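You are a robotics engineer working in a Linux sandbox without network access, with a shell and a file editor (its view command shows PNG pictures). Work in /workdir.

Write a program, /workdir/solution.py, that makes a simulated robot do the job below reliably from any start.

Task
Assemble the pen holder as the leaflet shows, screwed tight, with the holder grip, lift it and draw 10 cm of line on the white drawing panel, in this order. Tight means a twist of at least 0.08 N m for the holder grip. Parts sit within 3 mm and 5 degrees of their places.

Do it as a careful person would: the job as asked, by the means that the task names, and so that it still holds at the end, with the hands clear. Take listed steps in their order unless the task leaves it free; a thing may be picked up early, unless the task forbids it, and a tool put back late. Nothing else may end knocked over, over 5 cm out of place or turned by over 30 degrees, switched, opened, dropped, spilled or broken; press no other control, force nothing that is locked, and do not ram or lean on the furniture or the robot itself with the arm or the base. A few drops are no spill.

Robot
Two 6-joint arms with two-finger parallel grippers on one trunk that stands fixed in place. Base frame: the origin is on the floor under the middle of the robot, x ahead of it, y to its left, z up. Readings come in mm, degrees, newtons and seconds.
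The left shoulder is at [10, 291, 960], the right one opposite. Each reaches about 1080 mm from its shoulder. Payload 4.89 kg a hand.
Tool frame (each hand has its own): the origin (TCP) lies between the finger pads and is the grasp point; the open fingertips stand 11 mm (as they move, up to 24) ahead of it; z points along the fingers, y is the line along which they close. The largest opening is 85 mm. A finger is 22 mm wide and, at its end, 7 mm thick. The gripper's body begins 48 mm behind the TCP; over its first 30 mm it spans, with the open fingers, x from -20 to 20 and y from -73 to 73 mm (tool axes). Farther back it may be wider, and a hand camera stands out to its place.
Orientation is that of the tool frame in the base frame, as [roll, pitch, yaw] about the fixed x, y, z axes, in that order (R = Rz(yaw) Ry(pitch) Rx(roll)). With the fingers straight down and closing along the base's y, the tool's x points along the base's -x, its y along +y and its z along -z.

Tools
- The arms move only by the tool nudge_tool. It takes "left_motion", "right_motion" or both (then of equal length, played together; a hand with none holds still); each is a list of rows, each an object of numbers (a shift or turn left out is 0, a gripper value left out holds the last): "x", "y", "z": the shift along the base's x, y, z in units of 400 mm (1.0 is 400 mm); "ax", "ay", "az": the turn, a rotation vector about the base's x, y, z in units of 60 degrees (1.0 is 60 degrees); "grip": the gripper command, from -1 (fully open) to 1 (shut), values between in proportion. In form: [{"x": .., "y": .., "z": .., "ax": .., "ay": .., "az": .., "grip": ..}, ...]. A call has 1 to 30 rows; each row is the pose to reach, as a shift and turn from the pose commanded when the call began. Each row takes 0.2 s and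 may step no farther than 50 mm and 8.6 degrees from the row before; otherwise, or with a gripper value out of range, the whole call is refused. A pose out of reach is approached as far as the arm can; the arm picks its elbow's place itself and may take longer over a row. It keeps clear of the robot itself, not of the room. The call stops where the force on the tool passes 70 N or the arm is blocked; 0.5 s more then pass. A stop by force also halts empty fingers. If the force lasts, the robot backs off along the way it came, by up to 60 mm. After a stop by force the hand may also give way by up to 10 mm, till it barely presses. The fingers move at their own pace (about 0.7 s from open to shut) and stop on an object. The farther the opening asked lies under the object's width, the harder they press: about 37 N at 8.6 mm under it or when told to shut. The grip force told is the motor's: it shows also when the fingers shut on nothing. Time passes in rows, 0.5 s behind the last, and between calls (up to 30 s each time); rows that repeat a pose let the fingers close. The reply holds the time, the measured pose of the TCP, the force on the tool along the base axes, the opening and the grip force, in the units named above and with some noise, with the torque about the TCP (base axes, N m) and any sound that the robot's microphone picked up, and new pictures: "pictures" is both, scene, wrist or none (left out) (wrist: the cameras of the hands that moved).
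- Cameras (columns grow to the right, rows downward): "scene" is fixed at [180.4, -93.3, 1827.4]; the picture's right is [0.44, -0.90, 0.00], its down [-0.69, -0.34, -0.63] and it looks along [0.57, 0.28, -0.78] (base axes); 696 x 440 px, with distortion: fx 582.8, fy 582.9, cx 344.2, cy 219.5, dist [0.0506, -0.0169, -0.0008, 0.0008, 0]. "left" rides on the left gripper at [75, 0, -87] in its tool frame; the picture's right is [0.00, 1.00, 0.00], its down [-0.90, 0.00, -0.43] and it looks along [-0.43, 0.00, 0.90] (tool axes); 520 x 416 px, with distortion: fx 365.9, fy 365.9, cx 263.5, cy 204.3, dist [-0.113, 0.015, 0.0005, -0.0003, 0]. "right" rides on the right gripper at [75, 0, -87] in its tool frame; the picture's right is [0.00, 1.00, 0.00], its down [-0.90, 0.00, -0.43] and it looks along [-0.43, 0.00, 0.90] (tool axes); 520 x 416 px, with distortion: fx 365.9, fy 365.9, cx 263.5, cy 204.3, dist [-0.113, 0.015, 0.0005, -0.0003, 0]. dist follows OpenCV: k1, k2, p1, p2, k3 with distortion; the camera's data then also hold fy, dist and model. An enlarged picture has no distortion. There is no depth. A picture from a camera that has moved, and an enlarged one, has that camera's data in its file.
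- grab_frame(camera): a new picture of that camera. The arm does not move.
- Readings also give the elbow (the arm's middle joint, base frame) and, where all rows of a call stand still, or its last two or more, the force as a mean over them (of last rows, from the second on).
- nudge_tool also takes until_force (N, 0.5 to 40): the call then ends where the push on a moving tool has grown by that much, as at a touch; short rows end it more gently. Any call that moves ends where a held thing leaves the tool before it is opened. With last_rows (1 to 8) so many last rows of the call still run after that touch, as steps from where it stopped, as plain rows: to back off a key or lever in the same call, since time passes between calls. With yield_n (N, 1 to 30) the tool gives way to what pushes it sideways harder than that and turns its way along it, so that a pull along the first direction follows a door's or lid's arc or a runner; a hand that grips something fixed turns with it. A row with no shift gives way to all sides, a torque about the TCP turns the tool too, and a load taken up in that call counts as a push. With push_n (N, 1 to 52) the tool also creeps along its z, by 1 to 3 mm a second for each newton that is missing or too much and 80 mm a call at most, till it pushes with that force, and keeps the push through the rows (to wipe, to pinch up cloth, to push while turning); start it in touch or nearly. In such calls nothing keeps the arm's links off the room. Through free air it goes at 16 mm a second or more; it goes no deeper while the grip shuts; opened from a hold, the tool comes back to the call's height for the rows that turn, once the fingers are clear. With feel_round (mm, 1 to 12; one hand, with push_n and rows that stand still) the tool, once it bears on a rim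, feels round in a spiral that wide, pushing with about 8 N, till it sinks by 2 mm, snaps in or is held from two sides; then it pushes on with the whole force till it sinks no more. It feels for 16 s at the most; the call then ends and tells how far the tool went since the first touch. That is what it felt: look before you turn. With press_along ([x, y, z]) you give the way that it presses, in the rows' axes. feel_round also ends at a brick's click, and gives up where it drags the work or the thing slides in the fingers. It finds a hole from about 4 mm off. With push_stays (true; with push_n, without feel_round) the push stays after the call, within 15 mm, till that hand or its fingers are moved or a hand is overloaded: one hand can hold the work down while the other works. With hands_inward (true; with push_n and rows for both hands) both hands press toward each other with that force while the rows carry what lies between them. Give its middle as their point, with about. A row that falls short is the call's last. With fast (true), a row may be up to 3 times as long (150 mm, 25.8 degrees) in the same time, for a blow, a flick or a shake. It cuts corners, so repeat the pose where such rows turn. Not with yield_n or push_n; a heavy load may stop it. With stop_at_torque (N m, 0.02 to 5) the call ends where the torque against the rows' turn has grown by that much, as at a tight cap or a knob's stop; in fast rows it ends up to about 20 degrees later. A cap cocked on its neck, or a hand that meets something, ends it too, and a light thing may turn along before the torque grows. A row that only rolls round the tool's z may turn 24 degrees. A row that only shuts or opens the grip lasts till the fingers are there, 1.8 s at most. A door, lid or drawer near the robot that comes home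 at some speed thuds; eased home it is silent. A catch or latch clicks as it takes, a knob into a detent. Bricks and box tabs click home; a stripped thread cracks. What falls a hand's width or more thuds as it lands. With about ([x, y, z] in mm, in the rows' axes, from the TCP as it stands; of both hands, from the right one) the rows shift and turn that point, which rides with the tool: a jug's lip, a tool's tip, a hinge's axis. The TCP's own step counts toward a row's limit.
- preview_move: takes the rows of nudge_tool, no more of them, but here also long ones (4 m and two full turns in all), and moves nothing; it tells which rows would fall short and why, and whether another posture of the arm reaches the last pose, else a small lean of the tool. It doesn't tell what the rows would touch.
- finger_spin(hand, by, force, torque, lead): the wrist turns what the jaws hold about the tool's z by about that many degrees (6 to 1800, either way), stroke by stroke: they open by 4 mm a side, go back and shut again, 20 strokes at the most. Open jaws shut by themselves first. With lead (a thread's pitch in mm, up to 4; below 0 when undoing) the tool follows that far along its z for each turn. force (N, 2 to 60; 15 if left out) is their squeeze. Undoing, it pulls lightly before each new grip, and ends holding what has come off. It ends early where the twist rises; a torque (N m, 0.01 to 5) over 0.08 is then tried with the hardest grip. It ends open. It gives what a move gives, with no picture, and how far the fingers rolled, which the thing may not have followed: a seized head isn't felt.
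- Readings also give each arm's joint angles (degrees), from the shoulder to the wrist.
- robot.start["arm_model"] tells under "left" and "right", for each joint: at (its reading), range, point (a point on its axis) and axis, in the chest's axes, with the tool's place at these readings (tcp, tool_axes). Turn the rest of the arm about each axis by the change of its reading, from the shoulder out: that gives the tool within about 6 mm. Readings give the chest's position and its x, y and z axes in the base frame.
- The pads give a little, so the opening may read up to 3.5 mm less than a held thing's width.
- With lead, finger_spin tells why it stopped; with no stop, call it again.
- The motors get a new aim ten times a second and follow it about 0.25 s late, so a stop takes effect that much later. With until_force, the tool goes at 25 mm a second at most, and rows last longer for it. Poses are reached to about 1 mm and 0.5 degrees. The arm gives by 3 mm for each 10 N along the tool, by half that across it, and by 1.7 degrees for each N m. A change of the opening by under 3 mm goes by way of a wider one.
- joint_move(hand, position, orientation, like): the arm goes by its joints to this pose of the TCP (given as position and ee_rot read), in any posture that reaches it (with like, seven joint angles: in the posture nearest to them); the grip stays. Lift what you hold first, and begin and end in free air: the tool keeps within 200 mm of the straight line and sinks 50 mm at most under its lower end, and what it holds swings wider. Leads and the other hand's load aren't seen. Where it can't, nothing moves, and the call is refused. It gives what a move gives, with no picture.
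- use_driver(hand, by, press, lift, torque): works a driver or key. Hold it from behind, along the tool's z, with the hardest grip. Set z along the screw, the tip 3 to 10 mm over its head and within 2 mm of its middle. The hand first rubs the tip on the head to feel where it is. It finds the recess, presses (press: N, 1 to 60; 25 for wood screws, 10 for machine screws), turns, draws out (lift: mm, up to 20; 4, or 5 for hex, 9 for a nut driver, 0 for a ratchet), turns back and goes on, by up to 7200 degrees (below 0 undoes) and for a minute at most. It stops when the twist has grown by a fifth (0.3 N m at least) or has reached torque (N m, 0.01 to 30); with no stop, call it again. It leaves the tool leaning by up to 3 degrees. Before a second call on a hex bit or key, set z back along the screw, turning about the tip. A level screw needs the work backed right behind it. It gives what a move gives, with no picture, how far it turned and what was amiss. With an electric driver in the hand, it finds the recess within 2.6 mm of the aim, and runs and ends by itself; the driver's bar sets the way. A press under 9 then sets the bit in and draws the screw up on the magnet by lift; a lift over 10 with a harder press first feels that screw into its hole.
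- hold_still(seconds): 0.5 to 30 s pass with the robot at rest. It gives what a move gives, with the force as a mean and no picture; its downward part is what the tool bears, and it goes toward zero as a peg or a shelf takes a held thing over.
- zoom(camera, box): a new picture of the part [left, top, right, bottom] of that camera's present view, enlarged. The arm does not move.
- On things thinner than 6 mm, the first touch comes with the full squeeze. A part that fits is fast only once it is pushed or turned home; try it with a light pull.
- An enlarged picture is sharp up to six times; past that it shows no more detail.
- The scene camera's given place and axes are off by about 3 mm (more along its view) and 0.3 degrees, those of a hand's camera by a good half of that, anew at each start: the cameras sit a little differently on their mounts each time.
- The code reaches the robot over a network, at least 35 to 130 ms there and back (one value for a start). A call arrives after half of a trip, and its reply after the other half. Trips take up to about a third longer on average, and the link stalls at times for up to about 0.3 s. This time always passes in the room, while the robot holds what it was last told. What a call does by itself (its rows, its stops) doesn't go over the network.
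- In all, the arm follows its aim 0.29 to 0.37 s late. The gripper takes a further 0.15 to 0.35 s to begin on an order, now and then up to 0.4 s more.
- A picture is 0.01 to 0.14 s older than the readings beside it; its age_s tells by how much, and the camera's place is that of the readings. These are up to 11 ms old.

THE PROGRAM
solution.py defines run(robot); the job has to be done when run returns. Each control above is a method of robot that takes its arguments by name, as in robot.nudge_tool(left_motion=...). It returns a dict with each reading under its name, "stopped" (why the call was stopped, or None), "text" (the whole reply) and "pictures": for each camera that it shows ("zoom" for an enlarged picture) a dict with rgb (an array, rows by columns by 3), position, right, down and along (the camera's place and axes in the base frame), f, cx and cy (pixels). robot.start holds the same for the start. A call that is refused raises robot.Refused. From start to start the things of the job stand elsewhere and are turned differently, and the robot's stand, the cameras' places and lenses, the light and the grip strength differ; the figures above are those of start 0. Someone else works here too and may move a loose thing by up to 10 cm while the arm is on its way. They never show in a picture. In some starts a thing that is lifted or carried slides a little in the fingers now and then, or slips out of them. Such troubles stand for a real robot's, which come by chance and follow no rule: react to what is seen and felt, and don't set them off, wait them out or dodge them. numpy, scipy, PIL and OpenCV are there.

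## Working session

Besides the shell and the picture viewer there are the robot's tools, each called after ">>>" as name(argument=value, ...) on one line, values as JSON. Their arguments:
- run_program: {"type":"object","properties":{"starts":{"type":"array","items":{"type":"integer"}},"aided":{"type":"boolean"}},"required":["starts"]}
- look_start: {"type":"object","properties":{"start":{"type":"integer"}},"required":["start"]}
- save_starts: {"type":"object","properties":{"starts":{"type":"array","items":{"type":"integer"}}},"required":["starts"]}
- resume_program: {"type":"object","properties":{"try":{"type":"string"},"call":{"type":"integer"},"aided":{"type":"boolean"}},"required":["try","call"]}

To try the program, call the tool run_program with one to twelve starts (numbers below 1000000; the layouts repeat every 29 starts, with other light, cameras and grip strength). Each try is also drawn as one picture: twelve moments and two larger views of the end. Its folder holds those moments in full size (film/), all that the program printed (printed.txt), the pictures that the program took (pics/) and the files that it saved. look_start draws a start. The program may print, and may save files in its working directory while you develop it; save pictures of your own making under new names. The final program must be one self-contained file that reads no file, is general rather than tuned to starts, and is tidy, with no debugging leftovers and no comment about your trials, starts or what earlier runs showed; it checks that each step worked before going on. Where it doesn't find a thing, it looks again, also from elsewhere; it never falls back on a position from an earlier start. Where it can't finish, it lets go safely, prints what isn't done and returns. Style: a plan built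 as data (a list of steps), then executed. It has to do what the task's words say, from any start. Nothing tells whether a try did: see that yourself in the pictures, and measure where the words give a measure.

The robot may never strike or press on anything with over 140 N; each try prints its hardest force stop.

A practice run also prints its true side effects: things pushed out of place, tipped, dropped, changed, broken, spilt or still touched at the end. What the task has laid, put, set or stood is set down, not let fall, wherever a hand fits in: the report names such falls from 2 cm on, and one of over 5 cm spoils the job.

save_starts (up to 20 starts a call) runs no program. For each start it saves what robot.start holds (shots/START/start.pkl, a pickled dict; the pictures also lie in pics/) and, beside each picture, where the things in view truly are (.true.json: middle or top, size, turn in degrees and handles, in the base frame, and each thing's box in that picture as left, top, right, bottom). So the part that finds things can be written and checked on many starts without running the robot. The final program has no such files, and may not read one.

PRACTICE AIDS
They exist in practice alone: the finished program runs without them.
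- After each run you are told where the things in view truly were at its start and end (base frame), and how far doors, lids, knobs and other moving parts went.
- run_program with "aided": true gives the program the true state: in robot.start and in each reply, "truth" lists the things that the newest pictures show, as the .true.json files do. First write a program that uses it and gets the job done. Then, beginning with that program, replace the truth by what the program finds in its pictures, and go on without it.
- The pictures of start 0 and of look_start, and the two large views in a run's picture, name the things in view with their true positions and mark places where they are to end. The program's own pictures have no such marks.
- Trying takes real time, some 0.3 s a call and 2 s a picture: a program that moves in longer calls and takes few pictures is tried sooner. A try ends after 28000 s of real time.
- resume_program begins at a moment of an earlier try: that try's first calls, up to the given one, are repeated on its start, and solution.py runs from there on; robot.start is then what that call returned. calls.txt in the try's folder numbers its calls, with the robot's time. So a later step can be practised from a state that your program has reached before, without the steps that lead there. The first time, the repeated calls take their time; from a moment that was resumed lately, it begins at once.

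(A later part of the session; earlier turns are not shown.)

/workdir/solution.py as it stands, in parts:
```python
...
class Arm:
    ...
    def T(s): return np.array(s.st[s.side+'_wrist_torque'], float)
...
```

View /workdir/dev/m.png

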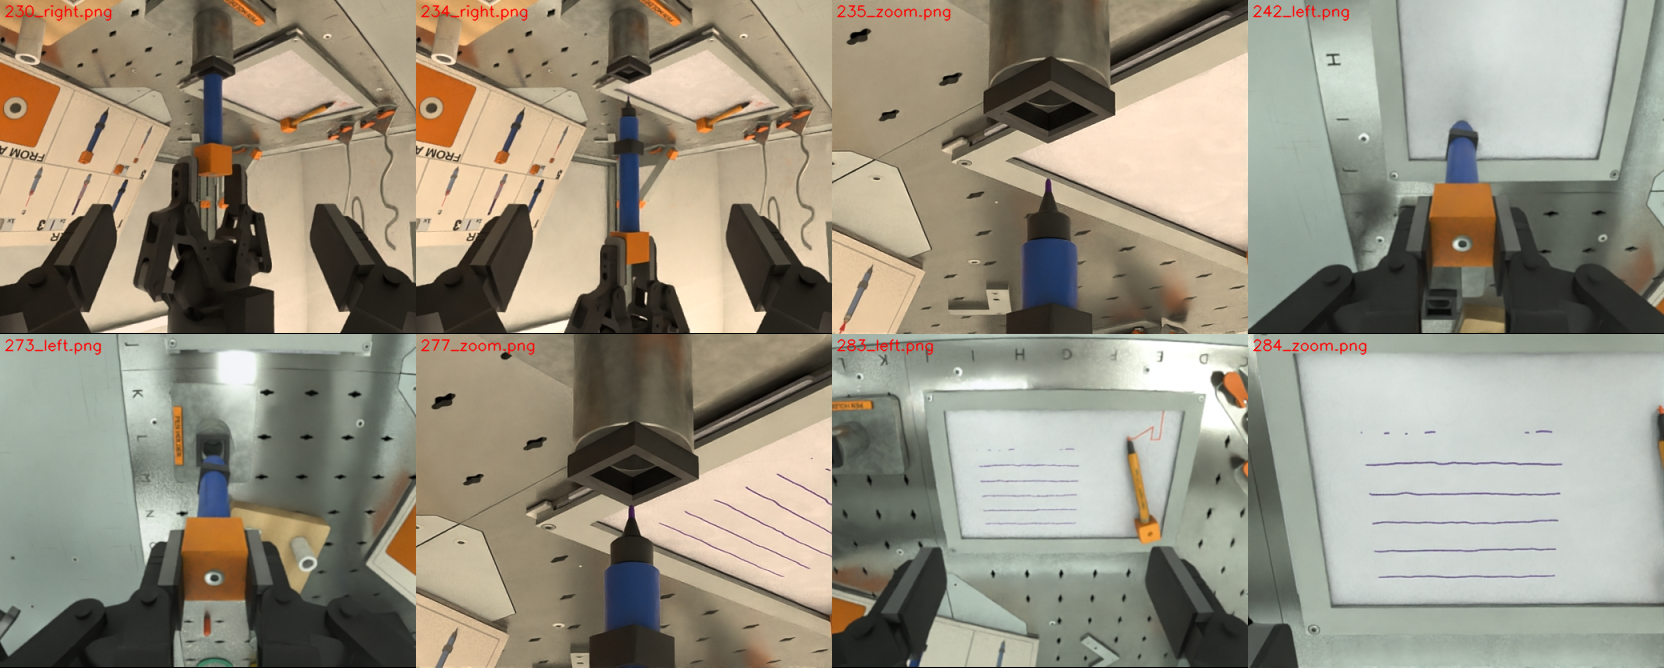

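```bash
cd /workdir
mkdir -p src; cat > src/10_head.py <<'E'
"""Assemble the pen holder, screw it tight, draw a line with it and put it back in its stand.

Lengths are in mm and angles in degrees. A pose is a pair (position, rotation matrix).
"""
import itertools
from dataclasses import dataclass, field, replace

import cv2
import numpy as np
from scipy.spatial.transform import Rotation

UP = np.array([0.0, 0.0, 1.0])

# The gripper, in its tool frame.
FULL_OPENING = 85.0
PAD_HALF_WIDTH = 11.0
CAMERA_AT = np.array([75.0, 0.0, -87.0])
CAMERA_LEAN = 25.5

# Heights over the table.
BOARD_HEIGHT = 22.0
MOUTH_HEIGHT = 156.0

# The cell's front posts stand this far from the assembly stand; the forearms keep off them.
POSTS = np.array([[-110.0, -520.0], [-110.0, 670.0]])


class Failed(Exception):
    """A step could not be done."""


# ---------------------------------------------------------------- geometry

def turn(axis, degrees):
    return Rotation.from_euler(axis, degrees, degrees=True).as_matrix()


def unit(v):
    return v / (np.linalg.norm(v, axis=-1, keepdims=True) + 1e-12)


def bearing(v):
    return np.degrees(np.arctan2(v[1], v[0]))


def angle_between(a, b):
    return np.degrees(np.arctan2(np.linalg.norm(np.cross(a, b)), a @ b))


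def swing(a, b, share=1.0):
    """The shortest rotation from direction a toward direction b."""
    return Rotation.from_rotvec(unit(np.cross(a, b)) * np.radians(angle_between(a, b)) * share).as_matrix()


def lean(heading, tilt, camera_up=True):
    """Tool orientation: fingers tilted from straight down toward a heading, closing level."""
    return turn("z", heading) @ turn("y", -tilt) @ np.diag([1.0, -1.0, -1.0] if camera_up else [-1.0, 1.0, -1.0])


def compose(a, b):
    return a[0] + a[1] @ b[0], a[1] @ b[1]


def inverse(a):
    return -a[1].T @ a[0], a[1].T


def raised(pose, height):
    return pose[0] + height * UP, pose[1]


def grid(*axes):
    return np.stack(np.meshgrid(*axes, indexing="ij"), -1).reshape(-1, len(axes))


def fingertip(opening):
    """How far the fingertips stand ahead of the TCP."""
    return float(np.interp(opening, [0, 12, 25, 45, 65, 85], [24.0, 23.8, 23.2, 21.0, 17.2, 11.0]))


E
cat > src/20_arm.py <<'E'
# ---------------------------------------------------------------- arms

class Kinematics:
    """Closed-form inverse kinematics of one arm, elbow up and wrist outward."""

    def __init__(self, model, chest):
        points, axes = np.array(model["point"]) + chest, np.array(model["axis"])
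        across = axes[1]

        def span(a, b):
            return np.linalg.norm(np.cross(points[b] - points[a], across))

        self.base, self.sense, self.range = points[0], axes[0][2], np.array(model["range"])
        self.offset = (points[5] - points[0]) @ across
        self.upper, self.fore = span(1, 3), span(3, 4)
        self.wrist = (points[6] - points[5]) @ np.cross(across, UP)
        self.hand = points[5][2] - model["tcp"][2] - chest[2]

    def solve(self, pose):
        """Joint angles, the reach to spare, and the arm's corner points from the elbow to the TCP."""
        p, R = pose
        flange = p - self.hand * R[:, 2]
        w = flange - self.base
        yaw = np.arctan2(w[1], w[0]) - np.arcsin(np.clip(self.offset / np.hypot(w[0], w[1]), -1, 1))
        out, across = np.array([np.cos(yaw), np.sin(yaw), 0]), np.array([-np.sin(yaw), np.cos(yaw), 0])
        link = unit(np.cross(R[:, 2], across))
        u, v = (w - self.wrist * link) @ out, (w - self.wrist * link)[2]
        bend = np.arccos(np.clip((u * u + v * v - self.upper ** 2 - self.fore ** 2) / (2 * self.upper * self.fore), -1, 1))
        lift = np.arctan2(u, v) - np.arctan2(self.fore * np.sin(bend), self.upper + self.fore * np.cos(bend))
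        joints = np.degrees([self.sense * yaw, lift, 0, bend, lift + bend + np.arctan2(link[2], link @ out),
                             np.arccos(self.sense * R[:, 2] @ across),
                             -self.sense * np.arctan2(-R[:, 1] @ link, -R[:, 0] @ link)])
        corners = np.array([self.base + self.upper * (np.sin(lift) * out + np.cos(lift) * UP),
                            self.base + u * out + v * UP, flange - self.wrist * link, flange, p])
        return joints, self.upper + self.fore - np.hypot(u, v), corners


class Arm:
    """One arm: its commanded pose, its readings and its moves."""

    def __init__(self, robot, side, readings):
        self.robot, self.side, self.readings = robot, side, readings
        self.kinematics = Kinematics(readings["arm_model"][side], np.array(readings["chest position"]))
        self.aim = self.pose

    @property
    def pose(self):
        return (np.array(self.readings[self.side + "_position"], float),
                Rotation.from_euler("xyz", self.readings[self.side + "_ee_rot"], degrees=True).as_matrix())

    @property
    def opening(self):
        return self.readings[self.side + "_grip_width"]

    @property
    def force(self):
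        return np.array(self.readings[self.side + "_wrist_force"])

    @property
    def torque(self):
        return np.array(self.readings[self.side + "_wrist_torque"])

    def roll(self, pose):
        return self.kinematics.solve(pose)[0][6]

    def heading_to(self, point):
        return bearing(point - self.kinematics.base)

    def follow(self, poses, opening=None, **options):
        """Run through the poses, one a row. True if the last one was reached with no stop."""
        for first in range(0, len(poses), 30):
            part, rows = poses[first:first + 30], []
            for p, R in part:
                spin = Rotation.from_matrix(R @ self.aim[1].T).as_rotvec(degrees=True)
                row = dict(zip(("x", "y", "z", "ax", "ay", "az"), map(float, [*(p - self.aim[0]) / 400, *spin / 60])))
                if opening is not None:
                    row["grip"] = float(np.clip(1 - 2 * opening / FULL_OPENING, -1, 1))
                rows.append(row)
            self.readings.update(self.robot.nudge_tool(**{self.side + "_motion": rows}, **options))
            if self.readings["stopped"] or np.linalg.norm(self.pose[0] - part[-1][0]) > 8:
                self.aim = self.pose
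                return False
            self.aim = part[-1]
        return True

    def line(self, start, goal, step=40.0):
        """Poses along a straight line, with the wrist rolling the way that its joint allows."""
        (p0, R0), (p1, R1) = start, goal
        roll0, roll1 = self.roll(start), self.roll(goal)
        count = int(np.ceil(max(np.linalg.norm(p1 - p0) / step, 1)))
        while True:
            poses = [start]
            for share in np.arange(1, count + 1) / count:
                p, R = p0 + share * (p1 - p0), swing(R0[:, 2], R1[:, 2], share) @ R0
                lag = roll0 + share * (roll1 - roll0) - self.roll((p, R))
                poses.append((p, R @ turn("z", self.kinematics.sense * lag)))
            widest = max(Rotation.from_matrix(b[1] @ a[1].T).magnitude() for a, b in zip(poses, poses[1:]))
            if np.degrees(widest) < 8.3:
                return poses[1:]
            count = int(np.ceil(count * np.degrees(widest) / 8.0))

    def move(self, goal, step=40.0, rest=0, **options):
        return self.follow(self.line(self.aim, goal, step) + [goal] * rest, **options)

    def settle(self, goal, within=0.45, tries=6):
        """Go to a pose and work off the joints' sticking until the hand stands right over it."""
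        bias = np.zeros(3)
        for _ in range(tries):
            if not self.move((goal[0] + bias, goal[1]), rest=1):
                return False
            error = self.pose[0] - goal[0]
            if np.hypot(error[0], error[1]) < within and abs(error[2]) < 1.0:
                break
            bias -= 0.6 * error
        return True

    def grip(self, opening):
        self.follow([self.aim], opening=opening)


E
cat > dev/build.sh <<'E'
#!/bin/bash
# usage: build.sh [extra files appended]
cd /workdir; cat src/*.py "$@" > solution.py; python3 -c "import ast;ast.parse(open('/workdir/solution.py').read())"
E
chmod +x dev/build.sh
cat > dev/collect.py <<'E'
import pickle
def run(robot):
    st=dict(robot.start); T={t['name']:t for t in st['truth']}
    A,L=Arm(robot,'right',st),Arm(robot,'left',st)
    D={}
    def keep(tag,arm,r):
        pic=list(r['pictures'].values())[0]
        D[tag]=dict(pic={k:(cv2.imencode('.png',v)[1].tobytes() if k=='rgb' else v) for k,v in pic.items()},pose=arm.pose,w=arm.opening,side=arm.side,truth=r.get('truth'))
        return pic
    def plain(tag,arm): return keep(tag,arm,robot.grab_frame(camera=arm.side))
    def zoom(tag,arm,box): return keep(tag,arm,robot.zoom(camera=arm.side,box=[int(b) for b in box]))
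    def zat(tag,arm,P,k):
        p,R=arm.pose; d=R.T@(P-p)-CAMERA_AT; a=np.radians(25.5)
        z=d@[-np.sin(a),0,np.cos(a)]; u=263.5+366*d[1]/z; v=204+366*(d@[-np.cos(a),0,-np.sin(a)])/z
        w,h=260/k,208/k; u=np.clip(u,w,520-w); v=np.clip(v,h,416-h)
        return zoom(tag,arm,[u-w,v-h,u+w,v+h])
    def cam(pos,R): return (np.array(pos,float)-R@CAMERA_AT,R)
    for arm in (A,L):
        zoom(arm.side+'_f0',arm,[15,240,175,368]); zoom(arm.side+'_f1',arm,[345,240,505,368])
    L.move((np.array([480,200,1270.]),lean(-15,25,False))); A.move((np.array([480,-150,1270.]),lean(15,25,False)))
    plain('survey_left',L); plain('survey_right',A)
    b=np.round(np.array(T['white drawing panel']['centre'])+[-58,-237.5,0],-1); b[2]=1036
    D['b']=b; D['T']=T
    # panel view
    c=np.array([b[0]+60,b[1]+230,885.])
    L.move(cam(c+[-170,0,330],lean(0,10,False))); plain('panel',L); zat('panel_z',L,c,1.3)
    hb=A.heading_to(b)+10
    R=lean(hb-90,90-8-25.5,False); al=R@[-0.43,0,0.903]
    vp=cam(b+[0,0,5]-al*260,R); L.move(raised(vp,100)); L.move(vp); zat('side',L,b+[0,0,-5],4)
    Rb=lean(hb,35)
    A.move(raised(cam(b+[0,0,190],Rb),0)); zat('top0',A,b,6)
    A.move(cam(b+[0,0,160]+Rb@[0,45,0],Rb)); zat('top1',A,b,6)
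    c=np.mean([T[n]['centre'] for n in ('felt refill','holder grip')],0); c[2]=902
    h=A.heading_to(c)+3; R=lean(h,25)
    out=turn('z',h)@[1,0,0]; side=turn('z',h)@[0,1,0]
    for k,s in enumerate((70,-40)):
        pose=cam(c+[0,0,290]-55*out+s*side,R); print(A.kinematics.solve(pose)[0],A.kinematics.solve(pose)[1],A.kinematics.solve(pose)[2][1]-b)
        if np.hypot(*(A.kinematics.solve(pose)[2][1][:2]-b[:2]-POSTS[0]))<125: pose=cam(c+[0,0,290]-130*out+0*side,R)
        A.move(pose); plain('board%d'%k,A); zat('board_z%d'%k,A,c,1.5)
    pickle.dump(D,open('data.pkl','wb'))
E
dev/build.sh dev/collect.py
```

```text
(no output)
```

>>> run_program(starts=[16,27], aided=true)

```text
start 16: the program ran to its end; ended at 21 s after 24 calls; force stops 0; side effects: none; picture: runs/012_start16/film.png
truly, at the start (base frame, mm): felt refill middle [789.0, 2.0, 955.0], turned -74.0 degrees; spacer middle [679.0, -12.0, 886.0], turned -27.0 degrees; brass weight middle [820.0, -27.0, 914.0], turned 83.0 degrees; holder grip middle [745.0, -76.0, 914.0], turned -74.0 degrees; white drawing panel middle [898.0, 367.0, 884.0], turned -90.0 degrees
truly, at the end (base frame, mm): felt refill middle [789.0, 2.0, 955.0], turned -74.0 degrees; spacer middle [679.0, -12.0, 886.0], turned -27.0 degrees; brass weight middle [820.0, -27.0, 914.0], turned 83.0 degrees; holder grip middle [745.0, -76.0, 914.0], turned -74.0 degrees; white drawing panel middle [898.0, 367.0, 884.0], turned -90.0 degrees; holder barrel middle [840.0, 130.0, 975.0], turned -90.0 degrees; pen holder parts board middle [767.0, -37.0, 912.0], turned -74.0 degrees; pen cap middle [830.0, -173.0, 893.0], turned -70.0 degrees; assembly stand middle [840.0, 130.0, 917.0], turned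 -90.0 degrees; ruler middle [772.0, -278.0, 882.0], turned -88.0 degrees; drawing frame middle [900.0, 375.0, 883.0], turned -90.0 degrees; circle stencil middle [842.0, -305.0, 881.0], turned -78.0 degrees; board eraser middle [1000.0, -192.0, 894.0], turned -6.0 degrees; loop wand middle [918.0, -294.0, 890.0], turned 90.0 degrees; pen middle [909.0, 466.0, 894.0], turned 107.0 degrees; wavy front clamp lever middle [791.0, 565.0, 894.0], turned to -0.0 degrees (shut 0.0, open 90.0)
truly, parts that move: wavy front clamp lever turns from 0 (shut) to 90 (open) degrees: -0 at the start, -0 to -0 on the way, -0 at the end; wavy rear clamp lever turns from 0 (shut) to 90 (open) degrees: -0 at the start, -0 to -0 on the way, -0 at the end; spiral front clamp lever turns from 0 (shut) to 90 (open) degrees: -0 at the start, -0 to -0 on the way, -0 at the end; spiral rear clamp lever turns from 0 (shut) to 90 (open) degrees: -0 at the start, -0 to -0 on the way, -0 at the end
[ 21.46974073  18.05280485   0.          87.47792123 130.19803685
  85.80155762 170.94258498] 226.2911694063448 [-305.92216722 -363.54493622  223.01565329]
[ 11.35956881  18.5438069    0.          86.56816632 128.76279922
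  81.65463228 161.66429066] 221.83571190178418 [-276.42055116 -448.83032145  224.63553927]

start 27: the program ran to its end; ended at 20 s after 24 calls; force stops 0; side effects: none; picture: runs/012_start27/film.png
truly, at the start (base frame, mm): felt refill middle [759.0, -16.0, 955.0], turned -76.0 degrees; spacer middle [774.0, -78.0, 910.0], turned -76.0 degrees; brass weight middle [697.0, -59.0, 908.0], turned 13.0 degrees; holder grip middle [712.0, -94.0, 914.0], turned -76.0 degrees; white drawing panel middle [798.0, 368.0, 884.0], turned -90.0 degrees; holder barrel middle [740.0, 130.0, 975.0], turned -90.0 degrees; ruler middle [672.0, -278.0, 882.0], turned -88.0 degrees; pen cap middle [730.0, -173.0, 893.0], turned -70.0 degrees; pen holder parts board middle [735.0, -55.0, 912.0], turned -76.0 degrees
truly, at the end (base frame, mm): felt refill middle [759.0, -16.0, 955.0], turned -76.0 degrees; spacer middle [774.0, -78.0, 910.0], turned -76.0 degrees; brass weight middle [697.0, -59.0, 908.0], turned 13.0 degrees; holder grip middle [712.0, -94.0, 914.0], turned -76.0 degrees; white drawing panel middle [798.0, 368.0, 884.0], turned -90.0 degrees; holder barrel middle [740.0, 130.0, 975.0], turned -90.0 degrees; pen cap middle [730.0, -173.0, 893.0], turned -70.0 degrees; assembly stand middle [740.0, 130.0, 917.0], turned -90.0 degrees; pen holder parts board middle [735.0, -55.0, 912.0], turned -76.0 degrees; ruler middle [672.0, -278.0, 882.0], turned -88.0 degrees; circle stencil middle [742.0, -305.0, 881.0], turned -78.0 degrees; drawing frame middle [800.0, 375.0, 883.0], turned -90.0 degrees; loop wand middle [818.0, -293.0, 890.0], turned 90.0 degrees; board eraser middle [900.0, -192.0, 894.0], turned -6.0 degrees; pen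 middle [809.0, 467.0, 894.0], turned 107.0 degrees; wavy front clamp lever middle [690.0, 565.0, 894.0], turned to -0.0 degrees (shut 0.0, open 90.0)
truly, parts that move: wavy front clamp lever turns from 0 (shut) to 90 (open) degrees: -0 at the start, -0 to -0 on the way, -0 at the end; wavy rear clamp lever turns from 0 (shut) to 90 (open) degrees: -0 at the start, -0 to -0 on the way, -0 at the end; spiral front clamp lever turns from 0 (shut) to 90 (open) degrees: -0 at the start, -0 to -0 on the way, -0 at the end; spiral rear clamp lever turns from 0 (shut) to 90 (open) degrees: -0 at the start, -0 to -0 on the way, -0 at the end; wand switch slides from 0 (shut) to 8 (open) mm: 0 at the start, 0 to 0 on the way, 0 at the end
[ 20.96292158  13.24034379   0.          93.758427   131.6354563
  85.61428632 170.53338211] 258.0533970997253 [-238.86993751 -381.03180316  222.95795135]
[ 10.22732124  13.69818483   0.          92.90366734 130.10444792
  81.22488478 160.66848031] 253.6316246056515 [-211.09160724 -465.41725009  224.76719185]
```

```bash
cd /workdir && ls && ls runs && ls runs/012_start16 runs/012_start16/pics && cat src/10_head.py
```

```text
dev
pics
runs
shots
solution.py
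src
start0
003_start0
004_start0
005_start7
006_start7
007_start7
008_start7
009_start7
010_start7
011_start7
012_start16
012_start27
runs/012_start16:
calls.txt
data.pkl
film
film.png
pics
printed.txt
solution.py

runs/012_start16/pics:
000_left.json
000_left.png
000_right.json
000_right.png
000_scene.json
000_scene.png
001_zoom.json
001_zoom.png
002_zoom.json
002_zoom.png
003_zoom.json
003_zoom.png
004_zoom.json
004_zoom.png
007_left.json
007_left.png
008_right.json
008_right.png
011_left.json
011_left.png
012_zoom.json
012_zoom.png
015_zoom.json
015_zoom.png
018_zoom.json
018_zoom.png
020_zoom.json
020_zoom.png
022_right.json
022_right.png
023_zoom.json
023_zoom.png
025_right.json
025_right.png
026_zoom.json
026_zoom.png
"""Assemble the pen holder, screw it tight, draw a line with it and put it back in its stand.

Lengths are in mm and angles in degrees. A pose is a pair (position, rotation matrix).
"""
import itertools
from dataclasses import dataclass, field, replace

import cv2
import numpy as np
from scipy.spatial.transform import Rotation

UP = np.array([0.0, 0.0, 1.0])

# The gripper, in its tool frame.
FULL_OPENING = 85.0
PAD_HALF_WIDTH = 11.0
CAMERA_AT = np.array([75.0, 0.0, -87.0])
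CAMERA_LEAN = 25.5

# Heights over the table.
BOARD_HEIGHT = 22.0
MOUTH_HEIGHT = 156.0

# The cell's front posts stand this far from the assembly stand; the forearms keep off them.
POSTS = np.array([[-110.0, -520.0], [-110.0, 670.0]])


class Failed(Exception):
    """A step could not be done."""


# ---------------------------------------------------------------- geometry

def turn(axis, degrees):
    return Rotation.from_euler(axis, degrees, degrees=True).as_matrix()


def unit(v):
    return v / (np.linalg.norm(v, axis=-1, keepdims=True) + 1e-12)


def bearing(v):
    return np.degrees(np.arctan2(v[1], v[0]))


def angle_between(a, b):
    return np.degrees(np.arctan2(np.linalg.norm(np.cross(a, b)), a @ b))


def swing(a, b, share=1.0):
    """The shortest rotation from direction a toward direction b."""
    return Rotation.from_rotvec(unit(np.cross(a, b)) * np.radians(angle_between(a, b)) * share).as_matrix()


def lean(heading, tilt, camera_up=True):
    """Tool orientation: fingers tilted from straight down toward a heading, closing level."""
    return turn("z", heading) @ turn("y", -tilt) @ np.diag([1.0, -1.0, -1.0] if camera_up else [-1.0, 1.0, -1.0])


def compose(a, b):
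    return a[0] + a[1] @ b[0], a[1] @ b[1]


def inverse(a):
    return -a[1].T @ a[0], a[1].T


def raised(pose, height):
    return pose[0] + height * UP, pose[1]


def grid(*axes):
    return np.stack(np.meshgrid(*axes, indexing="ij"), -1).reshape(-1, len(axes))


def fingertip(opening):
    """How far the fingertips stand ahead of the TCP."""
    return float(np.interp(opening, [0, 12, 25, 45, 65, 85], [24.0, 23.8, 23.2, 21.0, 17.2, 11.0]))
```

```bash
cd /workdir && cat src/20_arm.py && cat dev/collect.py && cat dev/build.sh dev/montage.py
```

```text
# ---------------------------------------------------------------- arms

class Kinematics:
    """Closed-form inverse kinematics of one arm, elbow up and wrist outward."""

    def __init__(self, model, chest):
        points, axes = np.array(model["point"]) + chest, np.array(model["axis"])
        across = axes[1]

        def span(a, b):
            return np.linalg.norm(np.cross(points[b] - points[a], across))

        self.base, self.sense, self.range = points[0], axes[0][2], np.array(model["range"])
        self.offset = (points[5] - points[0]) @ across
        self.upper, self.fore = span(1, 3), span(3, 4)
        self.wrist = (points[6] - points[5]) @ np.cross(across, UP)
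        self.hand = points[5][2] - model["tcp"][2] - chest[2]

    def solve(self, pose):
        """Joint angles, the reach to spare, and the arm's corner points from the elbow to the TCP."""
        p, R = pose
        flange = p - self.hand * R[:, 2]
        w = flange - self.base
        yaw = np.arctan2(w[1], w[0]) - np.arcsin(np.clip(self.offset / np.hypot(w[0], w[1]), -1, 1))
        out, across = np.array([np.cos(yaw), np.sin(yaw), 0]), np.array([-np.sin(yaw), np.cos(yaw), 0])
        link = unit(np.cross(R[:, 2], across))
        u, v = (w - self.wrist * link) @ out, (w - self.wrist * link)[2]
        bend = np.arccos(np.clip((u * u + v * v - self.upper ** 2 - self.fore ** 2) / (2 * self.upper * self.fore), -1, 1))
        lift = np.arctan2(u, v) - np.arctan2(self.fore * np.sin(bend), self.upper + self.fore * np.cos(bend))
        joints = np.degrees([self.sense * yaw, lift, 0, bend, lift + bend + np.arctan2(link[2], link @ out),
                             np.arccos(self.sense * R[:, 2] @ across),
                             -self.sense * np.arctan2(-R[:, 1] @ link, -R[:, 0] @ link)])
        corners = np.array([self.base + self.upper * (np.sin(lift) * out + np.cos(lift) * UP),
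                            self.base + u * out + v * UP, flange - self.wrist * link, flange, p])
        return joints, self.upper + self.fore - np.hypot(u, v), corners


class Arm:
    """One arm: its commanded pose, its readings and its moves."""

    def __init__(self, robot, side, readings):
        self.robot, self.side, self.readings = robot, side, readings
        self.kinematics = Kinematics(readings["arm_model"][side], np.array(readings["chest position"]))
        self.aim = self.pose

    @property
    def pose(self):
        return (np.array(self.readings[self.side + "_position"], float),
                Rotation.from_euler("xyz", self.readings[self.side + "_ee_rot"], degrees=True).as_matrix())

    @property
    def opening(self):
        return self.readings[self.side + "_grip_width"]

    @property
    def force(self):
        return np.array(self.readings[self.side + "_wrist_force"])

    @property
    def torque(self):
        return np.array(self.readings[self.side + "_wrist_torque"])

    def roll(self, pose):
        return self.kinematics.solve(pose)[0][6]

    def heading_to(self, point):
        return bearing(point - self.kinematics.base)

    def follow(self, poses, opening=None, **options):
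        """Run through the poses, one a row. True if the last one was reached with no stop."""
        for first in range(0, len(poses), 30):
            part, rows = poses[first:first + 30], []
            for p, R in part:
                spin = Rotation.from_matrix(R @ self.aim[1].T).as_rotvec(degrees=True)
                row = dict(zip(("x", "y", "z", "ax", "ay", "az"), map(float, [*(p - self.aim[0]) / 400, *spin / 60])))
                if opening is not None:
                    row["grip"] = float(np.clip(1 - 2 * opening / FULL_OPENING, -1, 1))
                rows.append(row)
            self.readings.update(self.robot.nudge_tool(**{self.side + "_motion": rows}, **options))
            if self.readings["stopped"] or np.linalg.norm(self.pose[0] - part[-1][0]) > 8:
                self.aim = self.pose
                return False
            self.aim = part[-1]
        return True

    def line(self, start, goal, step=40.0):
        """Poses along a straight line, with the wrist rolling the way that its joint allows."""
        (p0, R0), (p1, R1) = start, goal
        roll0, roll1 = self.roll(start), self.roll(goal)
        count = int(np.ceil(max(np.linalg.norm(p1 - p0) / step, 1)))
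        while True:
            poses = [start]
            for share in np.arange(1, count + 1) / count:
                p, R = p0 + share * (p1 - p0), swing(R0[:, 2], R1[:, 2], share) @ R0
                lag = roll0 + share * (roll1 - roll0) - self.roll((p, R))
                poses.append((p, R @ turn("z", self.kinematics.sense * lag)))
            widest = max(Rotation.from_matrix(b[1] @ a[1].T).magnitude() for a, b in zip(poses, poses[1:]))
            if np.degrees(widest) < 8.3:
                return poses[1:]
            count = int(np.ceil(count * np.degrees(widest) / 8.0))

    def move(self, goal, step=40.0, rest=0, **options):
        return self.follow(self.line(self.aim, goal, step) + [goal] * rest, **options)

    def settle(self, goal, within=0.45, tries=6):
        """Go to a pose and work off the joints' sticking until the hand stands right over it."""
        bias = np.zeros(3)
        for _ in range(tries):
            if not self.move((goal[0] + bias, goal[1]), rest=1):
                return False
            error = self.pose[0] - goal[0]
            if np.hypot(error[0], error[1]) < within and abs(error[2]) < 1.0:
                break
            bias -= 0.6 * error
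        return True

    def grip(self, opening):
        self.follow([self.aim], opening=opening)


import pickle
def run(robot):
    st=dict(robot.start); T={t['name']:t for t in st['truth']}
    A,L=Arm(robot,'right',st),Arm(robot,'left',st)
    D={}
    def keep(tag,arm,r):
        pic=list(r['pictures'].values())[0]
        D[tag]=dict(pic={k:(cv2.imencode('.png',v)[1].tobytes() if k=='rgb' else v) for k,v in pic.items()},pose=arm.pose,w=arm.opening,side=arm.side,truth=r.get('truth'))
        return pic
    def plain(tag,arm): return keep(tag,arm,robot.grab_frame(camera=arm.side))
    def zoom(tag,arm,box): return keep(tag,arm,robot.zoom(camera=arm.side,box=[int(b) for b in box]))
    def zat(tag,arm,P,k):
        p,R=arm.pose; d=R.T@(P-p)-CAMERA_AT; a=np.radians(25.5)
        z=d@[-np.sin(a),0,np.cos(a)]; u=263.5+366*d[1]/z; v=204+366*(d@[-np.cos(a),0,-np.sin(a)])/z
        w,h=260/k,208/k; u=np.clip(u,w,520-w); v=np.clip(v,h,416-h)
        return zoom(tag,arm,[u-w,v-h,u+w,v+h])
    def cam(pos,R): return (np.array(pos,float)-R@CAMERA_AT,R)
    for arm in (A,L):
        zoom(arm.side+'_f0',arm,[15,240,175,368]); zoom(arm.side+'_f1',arm,[345,240,505,368])
    L.move((np.array([480,200,1270.]),lean(-15,25,False))); A.move((np.array([480,-150,1270.]),lean(15,25,False)))
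    plain('survey_left',L); plain('survey_right',A)
    b=np.round(np.array(T['white drawing panel']['centre'])+[-58,-237.5,0],-1); b[2]=1036
    D['b']=b; D['T']=T
    # panel view
    c=np.array([b[0]+60,b[1]+230,885.])
    L.move(cam(c+[-170,0,330],lean(0,10,False))); plain('panel',L); zat('panel_z',L,c,1.3)
    hb=A.heading_to(b)+10
    R=lean(hb-90,90-8-25.5,False); al=R@[-0.43,0,0.903]
    vp=cam(b+[0,0,5]-al*260,R); L.move(raised(vp,100)); L.move(vp); zat('side',L,b+[0,0,-5],4)
    Rb=lean(hb,35)
    A.move(raised(cam(b+[0,0,190],Rb),0)); zat('top0',A,b,6)
    A.move(cam(b+[0,0,160]+Rb@[0,45,0],Rb)); zat('top1',A,b,6)
    c=np.mean([T[n]['centre'] for n in ('felt refill','holder grip')],0); c[2]=902
    h=A.heading_to(c)+3; R=lean(h,25)
    out=turn('z',h)@[1,0,0]; side=turn('z',h)@[0,1,0]
    for k,s in enumerate((70,-40)):
        pose=cam(c+[0,0,290]-55*out+s*side,R); print(A.kinematics.solve(pose)[0],A.kinematics.solve(pose)[1],A.kinematics.solve(pose)[2][1]-b)
        if np.hypot(*(A.kinematics.solve(pose)[2][1][:2]-b[:2]-POSTS[0]))<125: pose=cam(c+[0,0,290]-130*out+0*side,R)
        A.move(pose); plain('board%d'%k,A); zat('board_z%d'%k,A,c,1.5)
    pickle.dump(D,open('data.pkl','wb'))
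#!/bin/bash
# usage: build.sh [extra files appended]
cd /workdir; cat src/*.py "$@" > solution.py; python3 -c "import ast;ast.parse(open('/workdir/solution.py').read())"
import sys, cv2, numpy as np
def montage(files, out, cols=3, scale=1.0, labels=None):
    ims=[cv2.imread(f) if isinstance(f,str) else f for f in files]
    ims=[cv2.resize(i,None,fx=scale,fy=scale,interpolation=cv2.INTER_AREA if scale<1 else cv2.INTER_CUBIC) for i in ims]
    h=max(i.shape[0] for i in ims); w=max(i.shape[1] for i in ims)
    rows=(len(ims)+cols-1)//cols
    M=np.zeros((rows*h,cols*w,3),np.uint8)
    for k,i in enumerate(ims):
        r,c=divmod(k,cols); M[r*h:r*h+i.shape[0],c*w:c*w+i.shape[1]]=i
        lab=labels[k] if labels else (files[k].split('/')[-1] if isinstance(files[k],str) else str(k))
        cv2.putText(M,str(lab),(c*w+4,r*h+16),cv2.FONT_HERSHEY_SIMPLEX,0.5,(0,0,255),1,cv2.LINE_AA)
    cv2.imwrite(out,M)
if __name__=='__main__':
    montage(sys.argv[4:],sys.argv[1],int(sys.argv[2]),float(sys.argv[3]))
```

```bash
cd /workdir && python3 dev/montage.py /tmp/m1.png 4 0.75 runs/012_start16/pics/00[1-9]*.png runs/012_start16/pics/0[12]*.png && python3 dev/montage.py /tmp/m2.png 4 0.75 runs/012_start27/pics/00[1-9]*.png runs/012_start27/pics/0[12]*.png; cat runs/012_start16/printed.txt; cat runs/012_start16/pics/018_zoom.json; cat runs/012_start16/pics/022_right.json;  cat shots/16/pics/000_right.true.json | head -60
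```

```text
[ 21.46974073  18.05280485   0.          87.47792123 130.19803685
  85.80155762 170.94258498] 226.2911694063448 [-305.92216722 -363.54493622  223.01565329]
[ 11.35956881  18.5438069    0.          86.56816632 128.76279922
  81.65463228 161.66429066] 221.83571190178418 [-276.42055116 -448.83032145  224.63553927]
{"position": [841.3, 130.2, 1227.3], "right": [0.7093, -0.7049, -0.0037], "down": [-0.6962, -0.6997, -0.1603], "along": [0.1104, 0.1163, -0.987], "f": 2166.7, "cx": 254.0, "cy": -162.5, "age_s": 0.077}{"position": [684.9, -6.0, 1192.4], "right": [0.5258, -0.8505, -0.0026], "down": [-0.8505, -0.5258, 0.0079], "along": [-0.008, -0.0019, -1.0], "f": 365.9, "cx": 263.5, "cy": 204.3, "fy": 365.9, "dist": [-0.113, 0.015, 0.0005, -0.0003, 0], "model": "radial", "age_s": 0.096}{"time_s": 0.0, "things": [{"name": "felt refill", "centre": [789.0, 2.0, 955.0], "size": [12.0, 12.0, 100.0], "yaw": -74.0, "tilt": 0, "foot_top_z": [905.0, 1005.0], "box": [369, 341, 391, 382]}, {"name": "spacer", "centre": [679.0, -12.0, 886.0], "size": [12.0, 12.0, 16.0], "yaw": -27.0, "tilt": 90, "foot_top_z": [878.0, 893.0], "box": [358, 257, 372, 269]}, {"name": "brass weight", "centre": [820.0, -27.0, 914.0], "size": [12.0, 12.0, 24.0], "yaw": 83.0, "tilt": 0, "foot_top_z": [902.0, 926.0], "box": [343, 338, 354, 353]}, {"name": "holder grip", "centre": [745.0, -76.0, 914.0], "size": [25.0, 25.0, 25.0], "yaw": -74.0, "tilt": 0, "foot_top_z": [902.0, 927.0], "box": [311, 297, 333, 323]}, {"name": "white drawing panel", "centre": [898.0, 367.0, 884.0], "size": [303.0, 181.0, 2.0], "yaw": -90.0, "tilt": 0, "foot_top_z": [883.0, 885.0], "box": [480, 318, 537, 359]}]}
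```

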